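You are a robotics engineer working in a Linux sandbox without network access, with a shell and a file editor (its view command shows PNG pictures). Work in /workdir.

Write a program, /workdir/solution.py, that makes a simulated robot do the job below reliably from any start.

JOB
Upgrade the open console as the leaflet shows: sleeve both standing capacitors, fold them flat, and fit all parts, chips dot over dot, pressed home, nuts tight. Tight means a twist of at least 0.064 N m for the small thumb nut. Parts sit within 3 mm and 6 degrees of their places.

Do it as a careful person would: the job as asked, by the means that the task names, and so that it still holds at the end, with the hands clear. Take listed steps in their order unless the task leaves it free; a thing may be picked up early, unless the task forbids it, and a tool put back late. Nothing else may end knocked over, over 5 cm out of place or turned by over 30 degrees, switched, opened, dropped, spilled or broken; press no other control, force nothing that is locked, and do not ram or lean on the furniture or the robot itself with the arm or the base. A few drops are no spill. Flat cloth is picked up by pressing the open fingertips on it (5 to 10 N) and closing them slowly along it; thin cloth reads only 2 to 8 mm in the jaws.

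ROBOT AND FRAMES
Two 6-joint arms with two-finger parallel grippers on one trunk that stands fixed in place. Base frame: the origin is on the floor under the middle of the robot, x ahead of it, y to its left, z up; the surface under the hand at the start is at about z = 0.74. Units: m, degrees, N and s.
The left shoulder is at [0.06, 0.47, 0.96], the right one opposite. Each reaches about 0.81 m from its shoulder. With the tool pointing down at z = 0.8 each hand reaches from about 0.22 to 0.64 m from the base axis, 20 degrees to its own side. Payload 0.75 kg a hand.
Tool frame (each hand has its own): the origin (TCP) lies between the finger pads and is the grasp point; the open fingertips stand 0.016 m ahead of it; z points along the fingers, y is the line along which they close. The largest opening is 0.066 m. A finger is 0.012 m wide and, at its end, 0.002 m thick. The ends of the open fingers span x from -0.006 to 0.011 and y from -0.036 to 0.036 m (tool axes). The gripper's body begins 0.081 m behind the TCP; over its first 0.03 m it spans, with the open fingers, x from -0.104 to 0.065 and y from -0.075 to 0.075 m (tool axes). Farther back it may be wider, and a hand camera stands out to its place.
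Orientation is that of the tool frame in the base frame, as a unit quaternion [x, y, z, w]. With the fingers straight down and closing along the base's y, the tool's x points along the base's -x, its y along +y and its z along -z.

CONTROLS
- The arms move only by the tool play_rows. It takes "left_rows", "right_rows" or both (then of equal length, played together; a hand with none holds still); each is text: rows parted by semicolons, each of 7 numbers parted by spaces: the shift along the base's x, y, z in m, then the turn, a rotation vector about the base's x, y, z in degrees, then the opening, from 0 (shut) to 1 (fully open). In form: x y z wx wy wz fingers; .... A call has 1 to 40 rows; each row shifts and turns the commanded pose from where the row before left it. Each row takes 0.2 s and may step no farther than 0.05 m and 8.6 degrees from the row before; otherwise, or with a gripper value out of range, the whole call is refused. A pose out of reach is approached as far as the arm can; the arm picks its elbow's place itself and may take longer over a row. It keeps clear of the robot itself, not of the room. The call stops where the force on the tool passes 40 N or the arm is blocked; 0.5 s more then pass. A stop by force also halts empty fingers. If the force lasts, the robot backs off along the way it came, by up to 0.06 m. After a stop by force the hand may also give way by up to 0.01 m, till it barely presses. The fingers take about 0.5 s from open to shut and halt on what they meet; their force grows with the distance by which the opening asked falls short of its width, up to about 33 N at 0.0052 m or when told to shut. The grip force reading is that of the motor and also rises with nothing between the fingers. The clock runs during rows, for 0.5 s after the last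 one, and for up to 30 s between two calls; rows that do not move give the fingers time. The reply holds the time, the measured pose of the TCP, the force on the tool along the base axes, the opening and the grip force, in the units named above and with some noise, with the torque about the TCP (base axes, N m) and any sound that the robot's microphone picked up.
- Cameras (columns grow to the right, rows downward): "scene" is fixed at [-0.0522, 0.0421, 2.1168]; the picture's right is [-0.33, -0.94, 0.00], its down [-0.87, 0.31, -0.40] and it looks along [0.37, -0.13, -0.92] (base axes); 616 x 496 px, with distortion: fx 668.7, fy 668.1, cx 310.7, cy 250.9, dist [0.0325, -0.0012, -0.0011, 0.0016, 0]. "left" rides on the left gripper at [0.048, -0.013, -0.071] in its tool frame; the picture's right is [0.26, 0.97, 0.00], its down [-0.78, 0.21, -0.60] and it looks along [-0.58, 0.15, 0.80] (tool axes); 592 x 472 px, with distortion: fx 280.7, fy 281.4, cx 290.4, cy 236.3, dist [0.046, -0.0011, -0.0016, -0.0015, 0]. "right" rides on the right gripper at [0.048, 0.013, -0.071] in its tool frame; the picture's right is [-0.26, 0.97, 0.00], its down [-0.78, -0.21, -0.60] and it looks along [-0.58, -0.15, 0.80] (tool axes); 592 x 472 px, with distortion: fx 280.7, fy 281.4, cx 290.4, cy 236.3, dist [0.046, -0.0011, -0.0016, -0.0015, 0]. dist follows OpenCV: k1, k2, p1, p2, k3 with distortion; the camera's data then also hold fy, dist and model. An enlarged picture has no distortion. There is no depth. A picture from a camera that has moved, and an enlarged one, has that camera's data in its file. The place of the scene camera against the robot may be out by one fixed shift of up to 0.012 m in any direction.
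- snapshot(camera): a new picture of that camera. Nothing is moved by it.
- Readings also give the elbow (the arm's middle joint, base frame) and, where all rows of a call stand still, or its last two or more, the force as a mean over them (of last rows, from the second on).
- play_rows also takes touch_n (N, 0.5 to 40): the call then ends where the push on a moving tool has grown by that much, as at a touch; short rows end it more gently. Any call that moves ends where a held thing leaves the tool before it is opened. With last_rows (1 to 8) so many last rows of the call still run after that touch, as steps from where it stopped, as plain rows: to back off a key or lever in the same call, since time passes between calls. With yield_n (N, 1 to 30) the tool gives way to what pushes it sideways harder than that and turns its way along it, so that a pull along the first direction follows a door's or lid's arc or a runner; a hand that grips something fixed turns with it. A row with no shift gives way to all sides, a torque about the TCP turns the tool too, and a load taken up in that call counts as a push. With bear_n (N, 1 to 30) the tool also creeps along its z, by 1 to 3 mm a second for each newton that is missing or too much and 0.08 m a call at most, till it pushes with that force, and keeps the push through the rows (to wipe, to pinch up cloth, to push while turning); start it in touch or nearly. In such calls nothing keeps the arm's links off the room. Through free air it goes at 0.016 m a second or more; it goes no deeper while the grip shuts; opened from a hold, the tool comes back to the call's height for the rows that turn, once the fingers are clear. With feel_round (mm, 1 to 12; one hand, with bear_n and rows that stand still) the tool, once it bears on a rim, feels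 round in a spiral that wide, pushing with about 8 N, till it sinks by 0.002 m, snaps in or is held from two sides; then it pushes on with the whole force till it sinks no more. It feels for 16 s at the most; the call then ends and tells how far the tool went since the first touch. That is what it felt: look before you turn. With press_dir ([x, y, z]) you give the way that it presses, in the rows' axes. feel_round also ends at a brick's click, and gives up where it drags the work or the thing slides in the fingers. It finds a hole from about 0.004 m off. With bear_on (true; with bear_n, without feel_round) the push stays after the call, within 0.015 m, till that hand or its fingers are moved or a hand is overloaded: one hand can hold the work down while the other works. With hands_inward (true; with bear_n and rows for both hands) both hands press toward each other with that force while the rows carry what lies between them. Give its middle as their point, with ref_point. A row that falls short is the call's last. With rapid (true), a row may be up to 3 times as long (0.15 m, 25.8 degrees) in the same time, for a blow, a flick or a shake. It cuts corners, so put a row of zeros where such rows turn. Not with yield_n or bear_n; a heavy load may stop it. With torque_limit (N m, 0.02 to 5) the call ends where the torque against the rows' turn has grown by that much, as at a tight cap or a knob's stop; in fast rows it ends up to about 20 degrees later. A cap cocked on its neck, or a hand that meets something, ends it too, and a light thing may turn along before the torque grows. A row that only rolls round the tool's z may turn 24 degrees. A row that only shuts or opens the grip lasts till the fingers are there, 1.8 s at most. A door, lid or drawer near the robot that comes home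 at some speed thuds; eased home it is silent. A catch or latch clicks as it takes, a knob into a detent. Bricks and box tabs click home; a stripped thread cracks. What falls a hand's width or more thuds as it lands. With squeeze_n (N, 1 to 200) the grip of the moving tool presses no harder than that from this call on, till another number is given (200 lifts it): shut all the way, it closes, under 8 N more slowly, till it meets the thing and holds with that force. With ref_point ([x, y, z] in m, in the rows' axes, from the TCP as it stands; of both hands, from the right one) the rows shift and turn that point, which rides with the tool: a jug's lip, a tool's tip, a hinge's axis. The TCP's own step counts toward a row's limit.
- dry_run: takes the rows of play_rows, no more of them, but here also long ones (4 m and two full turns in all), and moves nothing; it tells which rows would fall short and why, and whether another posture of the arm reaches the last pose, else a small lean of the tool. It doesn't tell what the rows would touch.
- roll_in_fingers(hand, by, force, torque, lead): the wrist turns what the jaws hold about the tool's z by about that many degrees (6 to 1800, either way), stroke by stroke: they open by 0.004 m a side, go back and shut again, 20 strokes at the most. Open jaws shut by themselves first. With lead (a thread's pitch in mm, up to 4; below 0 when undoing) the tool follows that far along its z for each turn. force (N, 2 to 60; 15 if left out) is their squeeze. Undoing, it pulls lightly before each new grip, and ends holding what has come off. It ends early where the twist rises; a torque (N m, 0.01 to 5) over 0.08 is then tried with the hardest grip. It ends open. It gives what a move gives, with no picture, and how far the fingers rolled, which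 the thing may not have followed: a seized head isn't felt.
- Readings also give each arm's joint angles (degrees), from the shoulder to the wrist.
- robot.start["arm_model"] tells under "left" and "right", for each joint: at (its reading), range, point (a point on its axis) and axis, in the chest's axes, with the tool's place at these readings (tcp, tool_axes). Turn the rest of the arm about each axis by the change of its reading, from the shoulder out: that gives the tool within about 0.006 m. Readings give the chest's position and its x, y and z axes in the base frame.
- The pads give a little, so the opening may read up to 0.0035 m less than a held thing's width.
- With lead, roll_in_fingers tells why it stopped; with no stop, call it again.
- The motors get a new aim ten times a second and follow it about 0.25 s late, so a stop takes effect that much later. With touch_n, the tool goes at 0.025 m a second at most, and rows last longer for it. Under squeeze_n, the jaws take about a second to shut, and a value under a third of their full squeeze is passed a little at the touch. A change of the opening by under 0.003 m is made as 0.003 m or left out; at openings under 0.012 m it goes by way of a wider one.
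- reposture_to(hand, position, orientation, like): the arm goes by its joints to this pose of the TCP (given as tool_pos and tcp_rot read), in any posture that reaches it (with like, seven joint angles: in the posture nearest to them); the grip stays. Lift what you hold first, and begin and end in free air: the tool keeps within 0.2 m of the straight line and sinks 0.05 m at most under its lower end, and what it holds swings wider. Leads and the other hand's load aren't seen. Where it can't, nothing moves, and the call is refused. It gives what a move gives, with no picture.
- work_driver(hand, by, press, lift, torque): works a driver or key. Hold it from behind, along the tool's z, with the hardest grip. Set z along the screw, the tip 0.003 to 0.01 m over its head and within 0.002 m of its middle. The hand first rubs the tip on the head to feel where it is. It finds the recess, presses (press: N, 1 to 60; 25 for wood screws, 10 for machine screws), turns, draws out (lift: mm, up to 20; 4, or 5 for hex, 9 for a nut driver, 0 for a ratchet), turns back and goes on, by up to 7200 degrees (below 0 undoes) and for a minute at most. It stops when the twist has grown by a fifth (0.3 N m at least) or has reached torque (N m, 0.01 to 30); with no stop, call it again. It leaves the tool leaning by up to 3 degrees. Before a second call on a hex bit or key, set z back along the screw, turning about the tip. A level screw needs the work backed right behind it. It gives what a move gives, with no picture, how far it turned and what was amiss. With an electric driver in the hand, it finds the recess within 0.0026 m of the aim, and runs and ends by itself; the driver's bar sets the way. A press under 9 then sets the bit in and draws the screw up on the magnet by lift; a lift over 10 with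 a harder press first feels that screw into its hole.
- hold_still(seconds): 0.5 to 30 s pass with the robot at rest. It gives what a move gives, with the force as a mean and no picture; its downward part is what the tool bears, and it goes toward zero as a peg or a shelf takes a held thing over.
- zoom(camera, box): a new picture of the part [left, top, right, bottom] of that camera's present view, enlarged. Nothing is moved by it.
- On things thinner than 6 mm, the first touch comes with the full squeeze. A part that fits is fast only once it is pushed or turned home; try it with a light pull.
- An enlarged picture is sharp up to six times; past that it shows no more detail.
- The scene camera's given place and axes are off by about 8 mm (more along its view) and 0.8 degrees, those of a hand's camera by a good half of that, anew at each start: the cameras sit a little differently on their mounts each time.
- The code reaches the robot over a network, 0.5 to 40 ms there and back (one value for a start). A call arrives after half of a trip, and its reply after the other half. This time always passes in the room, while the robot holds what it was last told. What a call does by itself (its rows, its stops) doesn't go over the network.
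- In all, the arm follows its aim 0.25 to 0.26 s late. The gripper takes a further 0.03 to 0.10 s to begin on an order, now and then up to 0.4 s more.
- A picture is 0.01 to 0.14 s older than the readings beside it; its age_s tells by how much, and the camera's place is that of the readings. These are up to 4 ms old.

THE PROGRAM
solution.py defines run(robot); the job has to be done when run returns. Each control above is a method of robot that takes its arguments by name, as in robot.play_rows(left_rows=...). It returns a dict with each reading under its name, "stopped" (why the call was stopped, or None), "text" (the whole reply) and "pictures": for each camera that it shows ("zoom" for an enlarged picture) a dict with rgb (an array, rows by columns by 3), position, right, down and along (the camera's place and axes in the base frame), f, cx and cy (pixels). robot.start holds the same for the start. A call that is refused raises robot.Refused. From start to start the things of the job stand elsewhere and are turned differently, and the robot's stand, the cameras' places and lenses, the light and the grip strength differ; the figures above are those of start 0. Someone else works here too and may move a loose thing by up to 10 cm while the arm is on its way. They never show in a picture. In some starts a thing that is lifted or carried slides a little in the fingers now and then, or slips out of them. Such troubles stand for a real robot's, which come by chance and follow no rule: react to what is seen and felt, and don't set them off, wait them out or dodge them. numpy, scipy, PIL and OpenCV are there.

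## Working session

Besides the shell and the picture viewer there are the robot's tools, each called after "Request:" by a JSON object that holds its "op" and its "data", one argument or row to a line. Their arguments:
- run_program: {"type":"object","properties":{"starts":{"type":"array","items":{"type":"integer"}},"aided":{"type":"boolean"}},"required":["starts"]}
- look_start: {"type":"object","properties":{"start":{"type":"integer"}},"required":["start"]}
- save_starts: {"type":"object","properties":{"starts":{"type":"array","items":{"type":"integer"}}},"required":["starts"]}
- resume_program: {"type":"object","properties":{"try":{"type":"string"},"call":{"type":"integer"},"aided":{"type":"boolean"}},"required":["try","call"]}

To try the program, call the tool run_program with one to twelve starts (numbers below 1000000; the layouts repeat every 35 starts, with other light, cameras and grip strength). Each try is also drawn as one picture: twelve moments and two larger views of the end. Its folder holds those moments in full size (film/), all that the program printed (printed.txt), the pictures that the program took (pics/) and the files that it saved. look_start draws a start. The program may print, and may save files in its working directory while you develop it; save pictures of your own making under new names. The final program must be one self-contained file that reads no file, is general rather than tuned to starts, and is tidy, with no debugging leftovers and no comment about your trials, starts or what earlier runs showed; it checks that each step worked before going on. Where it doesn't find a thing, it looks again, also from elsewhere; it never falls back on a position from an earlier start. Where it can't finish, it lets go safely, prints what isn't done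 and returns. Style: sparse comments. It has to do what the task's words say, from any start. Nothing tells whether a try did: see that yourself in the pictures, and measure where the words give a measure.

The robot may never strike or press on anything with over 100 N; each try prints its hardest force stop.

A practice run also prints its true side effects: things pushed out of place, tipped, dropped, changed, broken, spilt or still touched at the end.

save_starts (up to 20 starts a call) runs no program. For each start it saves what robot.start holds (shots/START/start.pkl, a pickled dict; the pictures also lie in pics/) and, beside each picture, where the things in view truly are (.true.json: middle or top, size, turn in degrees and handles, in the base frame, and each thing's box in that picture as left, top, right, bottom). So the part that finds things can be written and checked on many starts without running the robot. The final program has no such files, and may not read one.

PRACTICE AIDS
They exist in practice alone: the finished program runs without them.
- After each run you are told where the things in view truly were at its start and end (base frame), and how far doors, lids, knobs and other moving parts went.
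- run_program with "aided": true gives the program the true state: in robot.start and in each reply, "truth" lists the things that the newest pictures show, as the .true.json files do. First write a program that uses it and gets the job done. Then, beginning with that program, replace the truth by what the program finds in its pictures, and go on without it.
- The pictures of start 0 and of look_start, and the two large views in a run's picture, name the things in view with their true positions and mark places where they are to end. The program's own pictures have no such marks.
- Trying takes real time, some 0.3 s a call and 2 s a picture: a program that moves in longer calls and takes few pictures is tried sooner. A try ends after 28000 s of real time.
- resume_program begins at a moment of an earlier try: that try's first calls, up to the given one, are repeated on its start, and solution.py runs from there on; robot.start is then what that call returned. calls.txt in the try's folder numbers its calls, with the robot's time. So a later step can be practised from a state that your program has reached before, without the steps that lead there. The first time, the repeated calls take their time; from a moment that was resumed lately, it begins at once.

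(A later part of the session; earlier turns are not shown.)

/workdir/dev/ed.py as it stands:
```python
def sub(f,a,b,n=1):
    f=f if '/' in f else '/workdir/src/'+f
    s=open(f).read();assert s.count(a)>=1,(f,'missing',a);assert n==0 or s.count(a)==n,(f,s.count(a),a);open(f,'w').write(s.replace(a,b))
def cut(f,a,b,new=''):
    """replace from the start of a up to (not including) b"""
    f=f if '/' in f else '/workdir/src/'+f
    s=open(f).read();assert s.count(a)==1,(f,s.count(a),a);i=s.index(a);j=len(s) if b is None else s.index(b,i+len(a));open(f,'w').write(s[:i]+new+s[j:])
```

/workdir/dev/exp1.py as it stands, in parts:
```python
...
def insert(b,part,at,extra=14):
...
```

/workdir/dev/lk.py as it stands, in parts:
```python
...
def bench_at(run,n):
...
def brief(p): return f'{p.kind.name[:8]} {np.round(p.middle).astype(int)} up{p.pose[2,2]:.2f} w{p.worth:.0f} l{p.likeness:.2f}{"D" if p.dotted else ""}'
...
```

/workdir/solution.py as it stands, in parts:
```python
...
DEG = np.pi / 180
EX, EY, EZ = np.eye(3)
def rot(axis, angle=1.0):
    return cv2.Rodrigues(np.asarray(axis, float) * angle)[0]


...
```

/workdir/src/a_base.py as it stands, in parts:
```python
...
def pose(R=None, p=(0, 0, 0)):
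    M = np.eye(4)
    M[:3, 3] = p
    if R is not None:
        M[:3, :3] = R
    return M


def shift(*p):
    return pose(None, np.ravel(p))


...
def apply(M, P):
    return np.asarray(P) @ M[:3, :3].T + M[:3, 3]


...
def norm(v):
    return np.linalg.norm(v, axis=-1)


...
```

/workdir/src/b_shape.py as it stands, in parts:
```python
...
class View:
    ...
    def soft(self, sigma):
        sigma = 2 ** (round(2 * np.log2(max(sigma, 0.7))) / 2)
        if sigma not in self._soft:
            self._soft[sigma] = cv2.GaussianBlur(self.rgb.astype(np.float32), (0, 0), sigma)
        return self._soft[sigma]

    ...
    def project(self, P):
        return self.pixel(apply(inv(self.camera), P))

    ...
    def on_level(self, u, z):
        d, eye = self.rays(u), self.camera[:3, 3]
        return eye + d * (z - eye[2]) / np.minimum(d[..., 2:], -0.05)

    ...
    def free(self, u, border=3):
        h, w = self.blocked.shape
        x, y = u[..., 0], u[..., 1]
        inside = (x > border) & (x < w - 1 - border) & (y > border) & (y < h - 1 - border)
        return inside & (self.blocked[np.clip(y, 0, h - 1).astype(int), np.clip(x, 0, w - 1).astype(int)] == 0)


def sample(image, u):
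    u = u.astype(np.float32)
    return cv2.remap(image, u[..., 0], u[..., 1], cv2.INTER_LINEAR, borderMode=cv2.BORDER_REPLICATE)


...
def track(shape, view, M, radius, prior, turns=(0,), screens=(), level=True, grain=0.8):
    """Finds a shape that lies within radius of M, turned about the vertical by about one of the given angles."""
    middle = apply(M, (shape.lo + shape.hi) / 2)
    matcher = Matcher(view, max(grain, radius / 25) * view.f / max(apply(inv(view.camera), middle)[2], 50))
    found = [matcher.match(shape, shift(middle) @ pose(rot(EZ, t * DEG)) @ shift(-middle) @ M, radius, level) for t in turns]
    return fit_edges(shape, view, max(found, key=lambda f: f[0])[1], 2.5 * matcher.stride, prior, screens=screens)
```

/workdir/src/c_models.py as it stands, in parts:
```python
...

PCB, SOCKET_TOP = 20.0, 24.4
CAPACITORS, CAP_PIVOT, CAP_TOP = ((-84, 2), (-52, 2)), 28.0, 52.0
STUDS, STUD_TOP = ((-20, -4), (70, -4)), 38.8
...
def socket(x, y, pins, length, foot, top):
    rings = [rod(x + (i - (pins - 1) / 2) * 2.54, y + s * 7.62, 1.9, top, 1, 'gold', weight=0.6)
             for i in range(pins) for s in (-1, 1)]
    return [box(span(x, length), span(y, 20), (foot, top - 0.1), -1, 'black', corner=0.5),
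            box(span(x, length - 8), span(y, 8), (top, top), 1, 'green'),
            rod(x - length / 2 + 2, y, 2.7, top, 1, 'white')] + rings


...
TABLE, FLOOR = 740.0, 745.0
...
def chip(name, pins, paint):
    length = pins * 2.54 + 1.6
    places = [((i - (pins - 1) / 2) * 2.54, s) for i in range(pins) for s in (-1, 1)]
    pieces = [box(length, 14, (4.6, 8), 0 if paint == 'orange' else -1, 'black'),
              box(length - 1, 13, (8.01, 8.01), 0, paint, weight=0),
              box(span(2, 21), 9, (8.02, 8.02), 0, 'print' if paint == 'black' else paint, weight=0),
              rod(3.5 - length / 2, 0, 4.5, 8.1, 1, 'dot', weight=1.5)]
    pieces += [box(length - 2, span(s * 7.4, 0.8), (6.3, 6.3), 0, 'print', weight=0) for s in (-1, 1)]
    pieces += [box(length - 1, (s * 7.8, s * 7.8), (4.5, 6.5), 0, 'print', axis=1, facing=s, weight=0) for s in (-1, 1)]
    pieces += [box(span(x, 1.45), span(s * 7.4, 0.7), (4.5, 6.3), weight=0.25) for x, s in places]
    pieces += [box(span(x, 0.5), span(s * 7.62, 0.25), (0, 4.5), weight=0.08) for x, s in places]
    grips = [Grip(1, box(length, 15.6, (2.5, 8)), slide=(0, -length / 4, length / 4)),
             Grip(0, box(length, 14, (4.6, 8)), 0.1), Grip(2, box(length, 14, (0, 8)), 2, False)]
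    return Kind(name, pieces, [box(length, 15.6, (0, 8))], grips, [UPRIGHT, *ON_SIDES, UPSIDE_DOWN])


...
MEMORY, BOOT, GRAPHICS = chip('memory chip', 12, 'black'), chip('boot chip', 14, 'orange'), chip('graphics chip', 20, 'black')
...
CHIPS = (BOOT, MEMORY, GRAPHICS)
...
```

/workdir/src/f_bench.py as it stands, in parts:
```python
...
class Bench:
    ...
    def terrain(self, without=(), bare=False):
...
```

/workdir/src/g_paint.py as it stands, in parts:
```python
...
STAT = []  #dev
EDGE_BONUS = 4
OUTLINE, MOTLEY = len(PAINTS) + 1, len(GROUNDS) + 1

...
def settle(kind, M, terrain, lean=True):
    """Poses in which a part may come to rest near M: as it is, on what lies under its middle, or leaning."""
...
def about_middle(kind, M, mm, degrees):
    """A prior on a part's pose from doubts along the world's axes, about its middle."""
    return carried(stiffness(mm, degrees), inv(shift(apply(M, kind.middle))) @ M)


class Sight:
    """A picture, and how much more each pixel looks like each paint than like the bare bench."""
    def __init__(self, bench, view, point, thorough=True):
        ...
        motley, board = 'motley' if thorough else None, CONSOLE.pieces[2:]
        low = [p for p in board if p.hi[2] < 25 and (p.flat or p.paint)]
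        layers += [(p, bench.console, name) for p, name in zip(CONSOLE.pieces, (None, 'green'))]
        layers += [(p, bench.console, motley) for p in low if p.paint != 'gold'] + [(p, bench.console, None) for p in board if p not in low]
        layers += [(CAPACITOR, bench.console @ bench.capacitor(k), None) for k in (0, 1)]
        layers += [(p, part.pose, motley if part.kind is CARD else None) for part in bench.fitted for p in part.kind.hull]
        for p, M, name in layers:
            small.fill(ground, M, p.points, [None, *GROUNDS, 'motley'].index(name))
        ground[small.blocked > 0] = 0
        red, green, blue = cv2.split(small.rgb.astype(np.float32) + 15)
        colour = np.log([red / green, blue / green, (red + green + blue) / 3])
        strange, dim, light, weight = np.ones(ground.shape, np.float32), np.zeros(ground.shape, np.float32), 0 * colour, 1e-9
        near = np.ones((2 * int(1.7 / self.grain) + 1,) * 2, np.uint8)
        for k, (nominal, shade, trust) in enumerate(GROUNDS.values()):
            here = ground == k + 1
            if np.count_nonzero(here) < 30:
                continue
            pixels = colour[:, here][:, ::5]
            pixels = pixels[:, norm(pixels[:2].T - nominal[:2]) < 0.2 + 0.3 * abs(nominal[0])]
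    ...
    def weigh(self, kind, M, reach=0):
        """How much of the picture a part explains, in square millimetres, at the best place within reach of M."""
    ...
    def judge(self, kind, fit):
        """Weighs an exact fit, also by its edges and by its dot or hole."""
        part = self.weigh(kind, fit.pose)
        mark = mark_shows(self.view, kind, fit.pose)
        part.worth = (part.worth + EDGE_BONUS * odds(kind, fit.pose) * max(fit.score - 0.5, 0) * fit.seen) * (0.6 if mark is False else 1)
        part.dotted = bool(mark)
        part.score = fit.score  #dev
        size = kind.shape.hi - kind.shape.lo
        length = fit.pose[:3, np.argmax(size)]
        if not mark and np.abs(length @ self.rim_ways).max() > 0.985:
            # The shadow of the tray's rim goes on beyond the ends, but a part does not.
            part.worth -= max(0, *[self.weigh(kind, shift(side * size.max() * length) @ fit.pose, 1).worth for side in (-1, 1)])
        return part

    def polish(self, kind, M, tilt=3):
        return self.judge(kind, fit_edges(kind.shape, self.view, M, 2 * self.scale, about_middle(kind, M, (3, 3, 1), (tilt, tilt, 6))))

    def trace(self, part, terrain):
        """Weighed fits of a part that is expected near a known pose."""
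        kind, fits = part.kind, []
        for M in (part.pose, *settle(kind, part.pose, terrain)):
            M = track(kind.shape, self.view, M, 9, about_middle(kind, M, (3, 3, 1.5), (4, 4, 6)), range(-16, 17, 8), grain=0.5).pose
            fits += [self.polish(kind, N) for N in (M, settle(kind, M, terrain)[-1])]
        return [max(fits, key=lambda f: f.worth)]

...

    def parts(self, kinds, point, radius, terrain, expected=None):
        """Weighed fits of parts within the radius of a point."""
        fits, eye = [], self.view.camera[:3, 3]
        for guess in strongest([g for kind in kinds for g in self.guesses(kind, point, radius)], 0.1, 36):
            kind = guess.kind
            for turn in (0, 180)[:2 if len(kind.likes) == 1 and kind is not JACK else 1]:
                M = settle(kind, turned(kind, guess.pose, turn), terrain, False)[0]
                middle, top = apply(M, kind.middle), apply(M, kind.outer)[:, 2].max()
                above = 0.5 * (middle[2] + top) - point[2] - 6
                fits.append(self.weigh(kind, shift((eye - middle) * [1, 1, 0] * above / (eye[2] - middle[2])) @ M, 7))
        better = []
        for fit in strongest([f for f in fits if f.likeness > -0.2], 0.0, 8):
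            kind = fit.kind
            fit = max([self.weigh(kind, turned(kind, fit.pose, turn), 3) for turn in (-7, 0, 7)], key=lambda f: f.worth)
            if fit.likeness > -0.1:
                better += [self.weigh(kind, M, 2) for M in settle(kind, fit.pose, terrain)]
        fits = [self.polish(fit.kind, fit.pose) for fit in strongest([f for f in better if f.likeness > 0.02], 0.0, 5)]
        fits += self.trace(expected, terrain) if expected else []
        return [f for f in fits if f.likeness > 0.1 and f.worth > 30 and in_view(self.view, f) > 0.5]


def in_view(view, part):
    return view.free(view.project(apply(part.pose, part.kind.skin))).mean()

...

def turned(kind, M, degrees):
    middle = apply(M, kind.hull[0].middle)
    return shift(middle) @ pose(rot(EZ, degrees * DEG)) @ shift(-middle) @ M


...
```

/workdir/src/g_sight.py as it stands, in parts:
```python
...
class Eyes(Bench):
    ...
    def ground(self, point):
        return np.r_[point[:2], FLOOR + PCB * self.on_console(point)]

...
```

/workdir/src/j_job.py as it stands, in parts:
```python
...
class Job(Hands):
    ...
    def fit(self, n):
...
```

View /tmp/m.png

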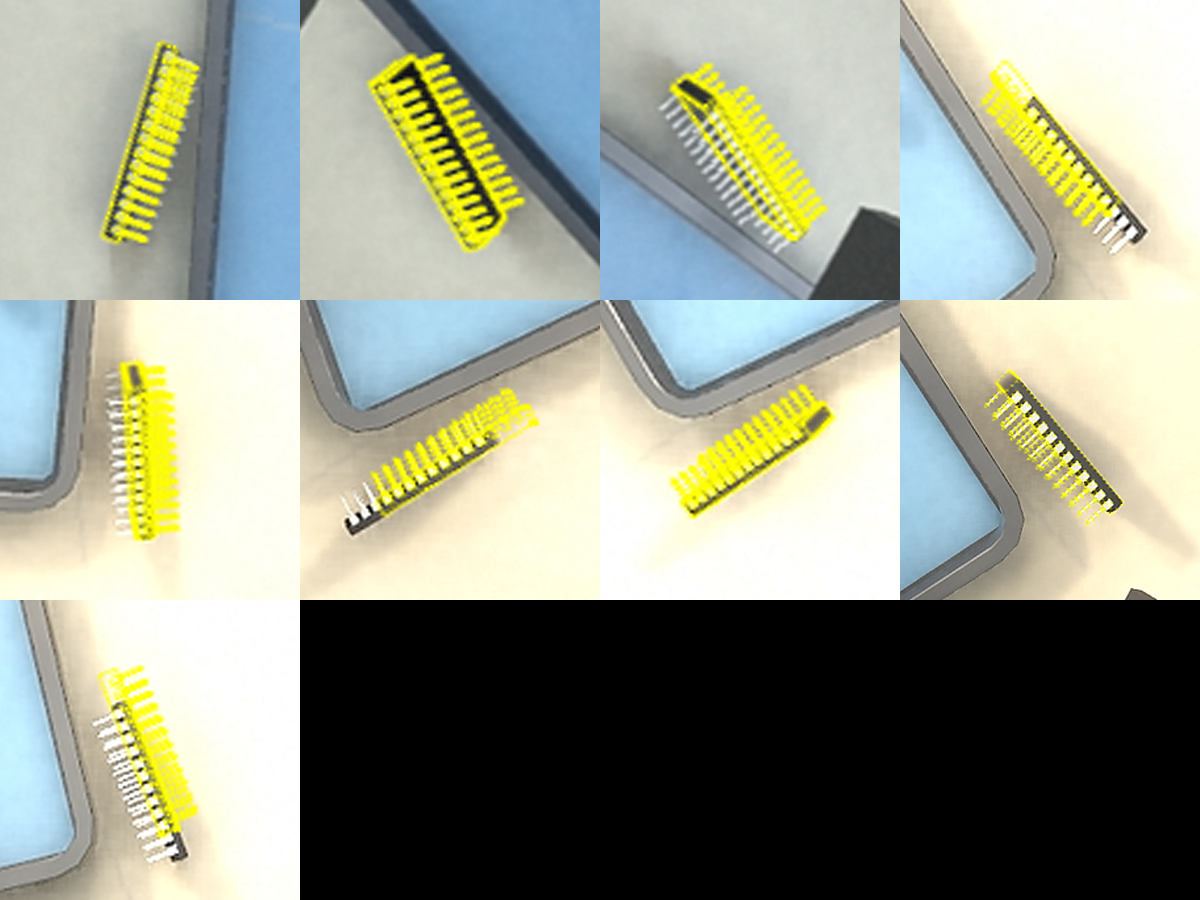

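```bash
cd /workdir; cat > dev/t40.py <<'E'
import sys; sys.path[:0]=['/workdir/dev','/workdir/src']
from lk import *
from j_job import *
import time
def combs(s,point,radius,mask):
    steps=np.arange(-int(radius/0.6)-24,int(radius/0.6)+24)*0.6
    grid=np.stack(np.meshgrid(point[0]+steps,point[1]+steps,[point[2]+11]),-1)[:,:,0]
    u=s.small.project(grid)
    image=np.log(sample(s.view.soft(0.2*s.scale),s.view.project(grid)).sum(2)+45)
    image=(image-cv2.GaussianBlur(image,(0,0),2))*sample(mask,u)*s.small.free(u,0)
    F=np.fft.fft2(image);fx,fy=np.meshgrid(*[np.fft.fftfreq(len(steps),0.6).astype(np.float32)]*2)
    out=[]
    for h in np.arange(18)*10*DEG:
        a,b=fx*np.cos(h)+fy*np.sin(h)-1/2.54,fy*np.cos(h)-fx*np.sin(h)
        out.append(np.abs(np.fft.ifft2(F*np.exp(-2*np.pi**2*((7*a)**2+(1.3*b)**2)))))
    out=np.array(out);best=out.max(0);res=[]
    for _ in range(5):
        i,j=np.unravel_index(np.argmax(best),best.shape)
        res.append((best[i,j],grid[i,j],np.argmax(out[:,i,j])*10))
        cv2.circle(best,(int(j),int(i)),30,0,-1)
    return res
def comb(view,kind,M,z):
    x=np.arange(-13,13,0.254*1.25);P=np.stack(np.meshgrid(x,[7.7*np.sign(M[2,1])],z),-1)[0].transpose(1,0,2)
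    v=np.log(sample(view.soft(0.7),view.project(apply(M,P))).sum(2)+45).mean(0)
    return abs(np.mean((v-v.mean())*np.exp(2j*np.pi*x/2.54))),v.mean()
CASES=[('013_start7',BOOT,(616,210),(74,77,1275)),('013_start1',MEMORY,(292,298),(68,83,1444,1447,1512,1752))]
for run,kind,xy,ns in CASES:
  for n in ns:
    b,view,st=bench_at(run,n);P=np.r_[xy,FLOOR]
    s=Sight(b,view,P);land=b.terrain(bare=True);t=time.time()
    res=combs(s,P,80,s.open);print(run,n,'scale %.1f'%s.scale,'%.2f s'%(time.time()-t),[(round(a,3),np.round(p[:2]).tolist(),h) for a,p,h in res])
    a,p,h=min(res,key=lambda r:norm(r[1][:2]-xy))
    for k in CHIPS:
      for turn in(0,180):
        M=pose(rot(EZ,(h+turn)*DEG),(*p[:2],TABLE))@k.lies[1]
        top=apply(M,[0,7.7*np.sign(M[2,1]),5]);M=shift(view.on_level(view.project(p),top[2])-top)@M
        f=track(k.shape,view,M,6,about_middle(k,M,(3,3,1),(3,3,6)),(-4,4),grain=.4);q=s.judge(k,f)
        print('     ',brief(q),'e%.2f'%f.score,*['%.3f/%.1f'%comb(view,k,f.pose,z) for z in([1.5,2.5,3.5],[5,5.8],[7.2],[8.5,9.5,10.5])])
E
python3 dev/t40.py | cut -c1-230
```

```text
013_start7 74 scale 1.9 0.72 s [(np.float64(0.129), [617.0, 206.0], np.int64(80)), (np.float64(0.062), [620.0, 224.0], np.int64(80)), (np.float64(0.054), [614.0, 188.0], np.int64(80)), (np.float64(0.018), [585.0, 299.0], np.int64(
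      boot chi [617 208 748] up-0.01 w73 l0.39 e0.85 0.134/6.0 0.132/6.1 0.032/5.4 0.000/6.1
      boot chi [622 206 748] up-0.00 w-50 l-0.28 e0.78 0.001/6.2 0.042/5.6 0.126/6.2 0.145/6.0
      memory c [617 206 748] up-0.01 w74 l0.46 e0.75 0.127/6.0 0.132/6.1 0.030/5.4 0.000/6.1
      memory c [621 204 748] up0.01 w29 l0.18 e0.70 0.000/6.2 0.043/5.6 0.129/6.2 0.143/6.0
      graphics [615 201 748] up0.00 w-124 l-0.47 e0.52 0.104/6.0 0.127/6.1 0.060/5.6 0.002/6.1
      graphics [621 203 748] up0.01 w-244 l-0.84 e0.40 0.001/6.2 0.054/5.6 0.129/6.2 0.137/6.0
013_start7 77 scale 1.7 0.59 s [(np.float64(0.038), [611.0, 196.0], np.int64(90)), (np.float64(0.021), [618.0, 224.0], np.int64(100)), (np.float64(0.015), [547.0, 178.0], np.int64(20)), (np.float64(0.015), [552.0, 161.0], np.int64
      boot chi [615 221 748] up0.01 w-181 l-0.64 e0.45 0.037/5.5 0.069/5.7 0.065/5.9 0.039/6.0
      boot chi [612 221 748] up-0.03 w-140 l-0.32 e0.35 0.020/5.6 0.013/5.7 0.011/5.8 0.003/5.6
      memory c [616 220 748] up-0.00 w-155 l-0.64 e0.36 0.048/5.6 0.066/5.8 0.043/5.9 0.028/6.1
      memory c [609 223 748] up-0.12 w-45 l-0.13 e0.33 0.013/5.9 0.005/5.7 0.001/5.5 0.005/5.3
      graphics [607 222 748] up0.03 w5 l0.01 e0.32 0.001/5.6 0.004/5.8 0.021/5.8 0.012/5.6
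      graphics [613 221 748] up-0.03 w-23 l-0.04 e0.35 0.030/5.6 0.013/5.6 0.021/5.6 0.008/5.6
013_start7 1275 scale 1.7 0.58 s [(np.float64(0.083), [617.0, 206.0], np.int64(80)), (np.float64(0.032), [614.0, 188.0], np.int64(80)), (np.float64(0.03), [618.0, 224.0], np.int64(70)), (np.float64(0.014), [554.0, 304.0], np.int64
      boot chi [618 205 748] up-0.00 w61 l0.41 e0.77 0.091/6.1 0.065/6.4 0.019/5.8 0.002/6.3
      boot chi [623 204 748] up0.00 w21 l0.14 e0.78 0.002/6.3 0.022/5.9 0.064/6.4 0.095/6.1
      memory c [619 207 748] up-0.00 w26 l0.20 e0.76 0.092/6.1 0.068/6.4 0.016/5.7 0.001/6.3
      memory c [623 206 748] up0.00 w13 l0.10 e0.76 0.001/6.3 0.023/5.9 0.069/6.4 0.097/6.1
      graphics [616 198 748] up-0.00 w-7 l-0.04 e0.69 0.072/6.2 0.057/6.4 0.016/5.9 0.002/6.4
      graphics [622 204 748] up-0.03 w-114 l-0.55 e0.47 0.003/6.3 0.035/6.0 0.074/6.3 0.088/6.1
013_start1 68 scale 2.1 0.58 s [(np.float64(0.148), [293.0, 302.0], np.int64(100)), (np.float64(0.063), [295.0, 284.0], np.int64(100)), (np.float64(0.052), [289.0, 320.0], np.int64(100)), (np.float64(0.033), [319.0, 264.0], np.int
      boot chi [289 302 748] up-0.02 w-31 l-0.14 e0.53 0.002/6.5 0.021/5.8 0.217/6.3 0.101/6.4
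      boot chi [293 302 748] up0.02 w-93 l-0.44 e0.45 0.107/6.4 0.151/6.1 0.011/6.0 0.002/6.5
      memory c [289 300 748] up0.00 w75 l0.38 e0.68 0.002/6.5 0.021/5.8 0.220/6.3 0.096/6.4
      memory c [293 300 748] up0.08 w43 l0.21 e0.52 0.087/6.4 0.212/6.3 0.003/5.7 0.003/6.5
      graphics [289 300 748] up0.01 w-295 l-0.90 e0.33 0.002/6.5 0.025/5.8 0.226/6.3 0.095/6.4
      graphics [293 304 748] up0.00 w-336 l-1.13 e0.37 0.086/6.4 0.221/6.3 0.010/5.6 0.003/6.5
013_start1 83 scale 1.7 0.62 s [(np.float64(0.11), [291.0, 298.0], np.int64(100)), (np.float64(0.046), [286.0, 315.0], np.int64(110)), (np.float64(0.038), [294.0, 280.0], np.int64(100)), (np.float64(0.027), [366.0, 331.0], np.int6
      boot chi [286 301 748] up-0.04 w77 l0.37 e0.66 0.002/6.5 0.023/5.8 0.136/6.3 0.085/6.3
      boot chi [290 302 748] up0.05 w61 l0.31 e0.61 0.064/6.4 0.134/6.3 0.007/5.7 0.002/6.5
      memory c [287 299 748] up0.02 w196 l0.94 e0.83 0.002/6.5 0.034/5.7 0.139/6.3 0.088/6.3
      memory c [291 300 748] up-0.01 w158 l0.78 e0.77 0.071/6.4 0.136/6.3 0.021/5.5 0.002/6.5
      graphics [288 295 748] up-0.00 w-139 l-0.48 e0.37 0.001/6.4 0.071/6.0 0.131/6.2 0.076/6.3
      graphics [291 297 748] up0.04 w-158 l-0.59 e0.36 0.084/6.3 0.130/6.2 0.037/5.9 0.002/6.4
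013_start1 1444 scale 2.1 0.69 s [(np.float64(0.154), [294.0, 298.0], np.int64(100)), (np.float64(0.073), [290.0, 316.0], np.int64(100)), (np.float64(0.036), [299.0, 281.0], np.int64(110)), (np.float64(0.018), [349.0, 237.0], np.i
      boot chi [291 296 748] up0.02 w26 l0.13 e0.51 0.004/6.3 0.026/5.6 0.262/6.2 0.089/6.3
      boot chi [295 297 748] up-0.03 w50 l0.24 e0.62 0.082/6.3 0.244/6.2 0.006/5.5 0.004/6.3
      memory c [290 299 748] up0.02 w134 l0.76 e0.67 0.003/6.3 0.030/5.5 0.257/6.2 0.088/6.3
      memory c [295 300 748] up-0.03 w160 l0.88 e0.71 0.082/6.3 0.245/6.2 0.002/5.4 0.003/6.3
      graphics [291 297 748] up0.04 w-47 l-0.18 e0.30 0.003/6.3 0.054/5.6 0.249/6.2 0.093/6.3
      graphics [295 297 748] up-0.03 w-66 l-0.24 e0.30 0.092/6.3 0.216/6.2 0.019/5.6 0.001/6.3
013_start1 1447 scale 1.8 0.65 s [(np.float64(0.108), [292.0, 295.0], np.int64(100)), (np.float64(0.053), [288.0, 313.0], np.int64(100)), (np.float64(0.024), [299.0, 278.0], np.int64(110)), (np.float64(0.018), [328.0, 305.0], np.i
      boot chi [287 301 748] up-0.01 w69 l0.30 e0.71 0.001/6.6 0.029/5.8 0.133/6.4 0.071/6.4
      boot chi [293 293 748] up0.02 w-69 l-0.34 e0.51 0.065/6.4 0.126/6.2 0.035/5.7 0.003/6.5
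      memory c [288 298 748] up0.01 w182 l0.83 e0.85 0.001/6.6 0.028/5.8 0.133/6.4 0.079/6.4
      memory c [292 299 748] up-0.01 w172 l0.83 e0.83 0.059/6.4 0.135/6.3 0.011/5.6 0.001/6.5
      graphics [290 289 748] up0.00 w-99 l-0.34 e0.38 0.004/6.4 0.070/6.0 0.100/6.2 0.054/6.3
      graphics [294 290 748] up0.04 w-48 l-0.18 e0.39 0.061/6.3 0.098/6.1 0.028/5.8 0.003/6.4
013_start1 1512 scale 3.8 0.57 s [(np.float64(0.21), [291.0, 300.0], np.int64(100)), (np.float64(0.082), [288.0, 318.0], np.int64(100)), (np.float64(0.074), [294.0, 282.0], np.int64(100)), (np.float64(0.018), [351.0, 274.0], np.in
      boot chi [287 303 748] up0.00 w74 l0.38 e0.59 0.002/6.4 0.027/5.4 0.375/6.1 0.067/6.3
      boot chi [290 297 748] up0.01 w-197 l-0.98 e0.29 0.254/6.1 0.012/5.9 0.004/6.4 0.003/6.5
      memory c [288 300 748] up0.01 w109 l0.62 e0.63 0.002/6.4 0.004/5.4 0.390/6.1 0.078/6.3
      memory c [291 301 748] up0.02 w3 l0.02 e0.47 0.127/6.2 0.184/5.8 0.009/6.0 0.002/6.4
      graphics [288 300 748] up0.01 w-271 l-1.06 e0.19 0.004/6.2 0.205/5.8 0.239/6.1 0.070/6.3
      graphics [292 298 748] up-0.02 w-277 l-1.08 e0.24 0.117/6.2 0.258/5.9 0.011/5.8 0.001/6.4
013_start1 1752 scale 2.2 0.59 s [(np.float64(0.116), [290.0, 304.0], np.int64(100)), (np.float64(0.066), [293.0, 286.0], np.int64(100)), (np.float64(0.036), [287.0, 322.0], np.int64(100)), (np.float64(0.021), [362.0, 277.0], np.i
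      boot chi [287 303 748] up0.00 w42 l0.22 e0.58 0.002/6.5 0.019/5.8 0.220/6.3 0.051/6.5
      boot chi [289 304 748] up0.01 w-80 l-0.42 e0.43 0.128/6.3 0.019/6.1 0.002/6.5 0.001/6.6
      memory c [287 301 748] up0.00 w86 l0.51 e0.63 0.002/6.5 0.017/5.8 0.217/6.3 0.054/6.5
      memory c [292 301 748] up0.00 w102 l0.62 e0.68 0.049/6.5 0.203/6.3 0.004/5.7 0.002/6.5
      graphics [287 302 748] up0.00 w-145 l-0.56 e0.39 0.002/6.5 0.017/5.8 0.212/6.4 0.055/6.5
      graphics [292 300 748] up-0.01 w-162 l-0.62 e0.42 0.049/6.5 0.197/6.4 0.006/5.7 0.003/6.5
```

```bash
cd /workdir; cat > /tmp/e1.py <<'E'
import sys; sys.path.insert(0,'/workdir/dev')
from ed import *
f='/workdir/src/g_paint.py'
sub(f,"""        ground[small.blocked > 0] = 0
""","""        ground[small.blocked > 0] = 0
        self.plain = np.float32((ground > 0) & (ground != MOTLEY))
""")
sub(f,"""        part.score = fit.score  #dev
""","""        part.score = fit.score  #dev
        if kind in CHIPS and abs(fit.pose[2, 1]) > 0.7:
            pins = pins_seen(self.view, kind, fit.pose)
            part.worth = part.worth + PIN_BONUS * part.area * (pins - 0.5) if pins > 0.3 else 0.0
            return part
""")
sub(f,"EDGE_BONUS = 4\n","EDGE_BONUS, PIN_BONUS = 4, 1.2\n")
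sub(f,"""    def parts(self, kinds, point, radius, terrain, expected=None):
""","""    def combs(self, point, radius):
        \"\"\"Middles and headings of rows of pins, which are all that a chip on its side shows.\"\"\"
        steps = np.arange(-radius - 14, radius + 14, 0.6)
        grid = np.stack(np.meshgrid(point[0] + steps, point[1] + steps, [point[2] + 12]), -1)[:, :, 0]
        u, image = self.small.project(grid), lightness(self.view, grid, 0.2 * self.scale)
        waves = np.fft.fft2((image - cv2.GaussianBlur(image, (0, 0), 2)) * sample(self.plain, u) * self.small.free(u, 0))
        frequency = np.stack(np.meshgrid(*[np.float32(np.fft.fftfreq(len(steps), 0.6))] * 2))
        turns, strength = np.arange(18) * 10 * DEG, []
        for turn in turns:
            along, across = np.tensordot(np.float32(rot(EZ, -turn)[:2, :2]), frequency, 1)
            strength.append(np.abs(np.fft.ifft2(waves * np.exp(-970 * (along - 1 / PITCH) ** 2 - 33 * across ** 2))))
        best = np.max(strength, 0)
        for _ in range(4):
            i, j = np.unravel_index(np.argmax(best), best.shape)
            if best[i, j] > 0.025:
                yield grid[i, j], turns[np.argmax([s[i, j] for s in strength])]
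                cv2.circle(best, (int(j), int(i)), 46, 0, -1)

    def chips_on_side(self, kinds, place, heading, terrain):
        for kind, turn in itertools.product(kinds, (heading, heading + np.pi)):
            M = settle(kind, pose(rot(EZ, turn), place) @ kind.lies[1], terrain, False)[0]
            row = apply(M, [0, 7.7, 4.5])
            M = shift(self.view.on_level(self.view.project(place), row[2]) - row) @ M
            starts = [max((self.weigh(kind, turned(kind, M, a), 7) for a in (-5, 0, 5)), key=lambda f: f.worth).pose,
                      track(kind.shape, self.view, M, 7, about_middle(kind, M, (3, 3, 1), (3, 3, 6)), (-5, 0, 5), grain=0.5).pose]
            yield max((self.polish(kind, M) for M in starts), key=lambda f: f.worth)

    def parts(self, kinds, point, radius, terrain, expected=None):
""")
sub(f,"""        fits += self.trace(expected, terrain) if expected else []
""","""        fits += self.trace(expected, terrain) if expected else []
        chips = [kind for kind in kinds if kind in CHIPS]
        for place, heading in self.combs(point, radius) if chips else ():
            if not any(f.likeness > 0.7 and norm((apply(f.pose, f.kind.skin) - place)[:, :2]).min() < 6 for f in fits):
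                fits += self.chips_on_side(chips, place, heading, terrain)
""")
sub(f,"""def turned(kind, M, degrees):""","""def lightness(view, points, blur=0.7):
    return np.log(sample(view.soft(blur), view.project(points)).sum(2) + 45)


def pins_seen(view, kind, M):
    \"\"\"How well the upper row of pins of a chip on its side shows where M has it, and no farther; 1 at best.\"\"\"
    count = round((kind.outer[:, 0].max() - 0.8) * 2 / PITCH) + 4
    x = (np.arange(8 * count) + 0.5 - 4 * count) * PITCH / 8
    strips = np.stack(np.meshgrid(x, 7.7 * np.sign(M[2, 1]), [1.5, 2.5, 3.5, 5, 5.8, 8.7, 9.5, 10.5]), -1)[0]
    waves = (lightness(view, apply(M, strips)) * np.exp(2j * np.pi * x / PITCH)[:, None]).reshape(count, 8, -1).mean(1)
    tips, row, behind = (np.abs(waves[2:-2, k].mean()) for k in (slice(3), slice(5), slice(5, 8)))
    if row < 0.02 or behind > tips:
        return 0.0
    shown = np.clip(1.5 * np.real(waves[:, :5].mean(1) / waves[2:-2, :5].mean()), 0, 1)
    return shown[2:-2].mean() - 0.2 * (shown[:2].sum() + shown[-2:].sum())


def turned(kind, M, degrees):""")
f='/workdir/src/c_models.py'
sub(f,"PCB, SOCKET_TOP = 20.0, 24.4\n","PCB, SOCKET_TOP, PITCH = 20.0, 24.4, 2.54\n")
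sub(f,"/ 2) * 2.54","/ 2) * PITCH",0)
sub(f,"pins * 2.54 + 1.6","pins * PITCH + 1.6")
E
python3 /tmp/e1.py; cat > dev/t41.py <<'E'
import sys; sys.path[:0]=['/workdir/dev','/workdir/src']
from lk import *
from j_job import *
import time
CASES=[('013_start7',BOOT,(616,210),(74,77,1275)),('013_start1',MEMORY,(292,298),(68,83,1444,1447,1512,1752))]
for run,kind,xy,ns in CASES:
  for n in ns:
    b,view,st=bench_at(run,n);P=np.r_[xy,FLOOR]
    s=Sight(b,view,P);land=b.terrain(bare=True);t=time.time()
    fits=sorted(s.parts(CHIPS,P,60,land),key=lambda f:-f.worth)
    print(run,n,'%.1f s'%(time.time()-t),[brief(f)+' d%+d p%.2f'%(np.sign(f.pose[0,2]),pins_seen(view,f.kind,f.pose)) for f in fits[:5]])
E
python3 dev/t41.py | cut -c1-330
```

```text
013_start7 74 4.6 s ['boot chi [618 208 748] up0.09 w191 l1.44 d+1 p0.86', 'memory c [618 210 748] up-0.02 w56 l0.37 d+1 p0.51']
013_start7 77 7.4 s ['memory c [614 206 744] up-1.00 w196 l0.43 d+1 p0.50', 'memory c [614 206 744] up-1.00 w196 l0.43 d+1 p0.50', 'graphics [614 197 744] up-1.00 w180 l0.25 d+1 p0.02', 'graphics [614 197 744] up-1.00 w180 l0.25 d+1 p0.02', 'boot chi [614 209 744] up-1.00 w172 l0.33 d-1 p0.00']
013_start7 1275 2.4 s ['boot chi [618 205 748] up-0.00 w132 l0.85 d+1 p0.96']
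013_start1 68 7.5 s ['boot chi [364 342 744] up-1.00 w994 l1.68 d+1 p0.00', 'boot chi [364 342 744] up-1.00 w994 l1.68 d+1 p0.00', 'memory c [362 341 744] up-1.00 w775 l1.50 d+1 p0.00', 'memory c [362 341 744] up-1.00 w775 l1.50 d+1 p0.00', 'memory c [361 341 744] up1.00 w352 l0.61 d-1 p0.00']
013_start1 83 2.8 s ['boot chi [362 342 744] up-1.00 w843 l1.46 d+1 p0.86', 'boot chi [362 342 744] up-1.00 w843 l1.46 d+1 p0.86', 'memory c [360 340 744] up-1.00 w647 l1.24 d+1 p0.59', 'memory c [360 340 744] up-1.00 w647 l1.24 d+1 p0.59', 'memory c [360 338 744] up1.00 w315 l0.58 d-1 p0.00']
013_start1 1444 3.5 s ['memory c [295 300 748] up-0.03 w215 l1.17 d-1 p0.79']
013_start1 1447 6.1 s ['memory c [292 299 748] up-0.01 w275 l1.29 d-1 p0.87', 'boot chi [292 297 748] up0.03 w142 l0.68 d-1 p0.78', 'graphics [294 290 748] up0.00 w49 l0.16 d-1 p0.73']
013_start1 1512 3.6 s ['memory c [292 300 747] up0.00 w237 l1.40 d-1 p0.86', 'boot chi [291 305 748] up0.01 w131 l0.69 d-1 p0.57']
013_start1 1752 2.4 s ['memory c [292 302 748] up0.00 w131 l0.78 d-1 p0.80']
```

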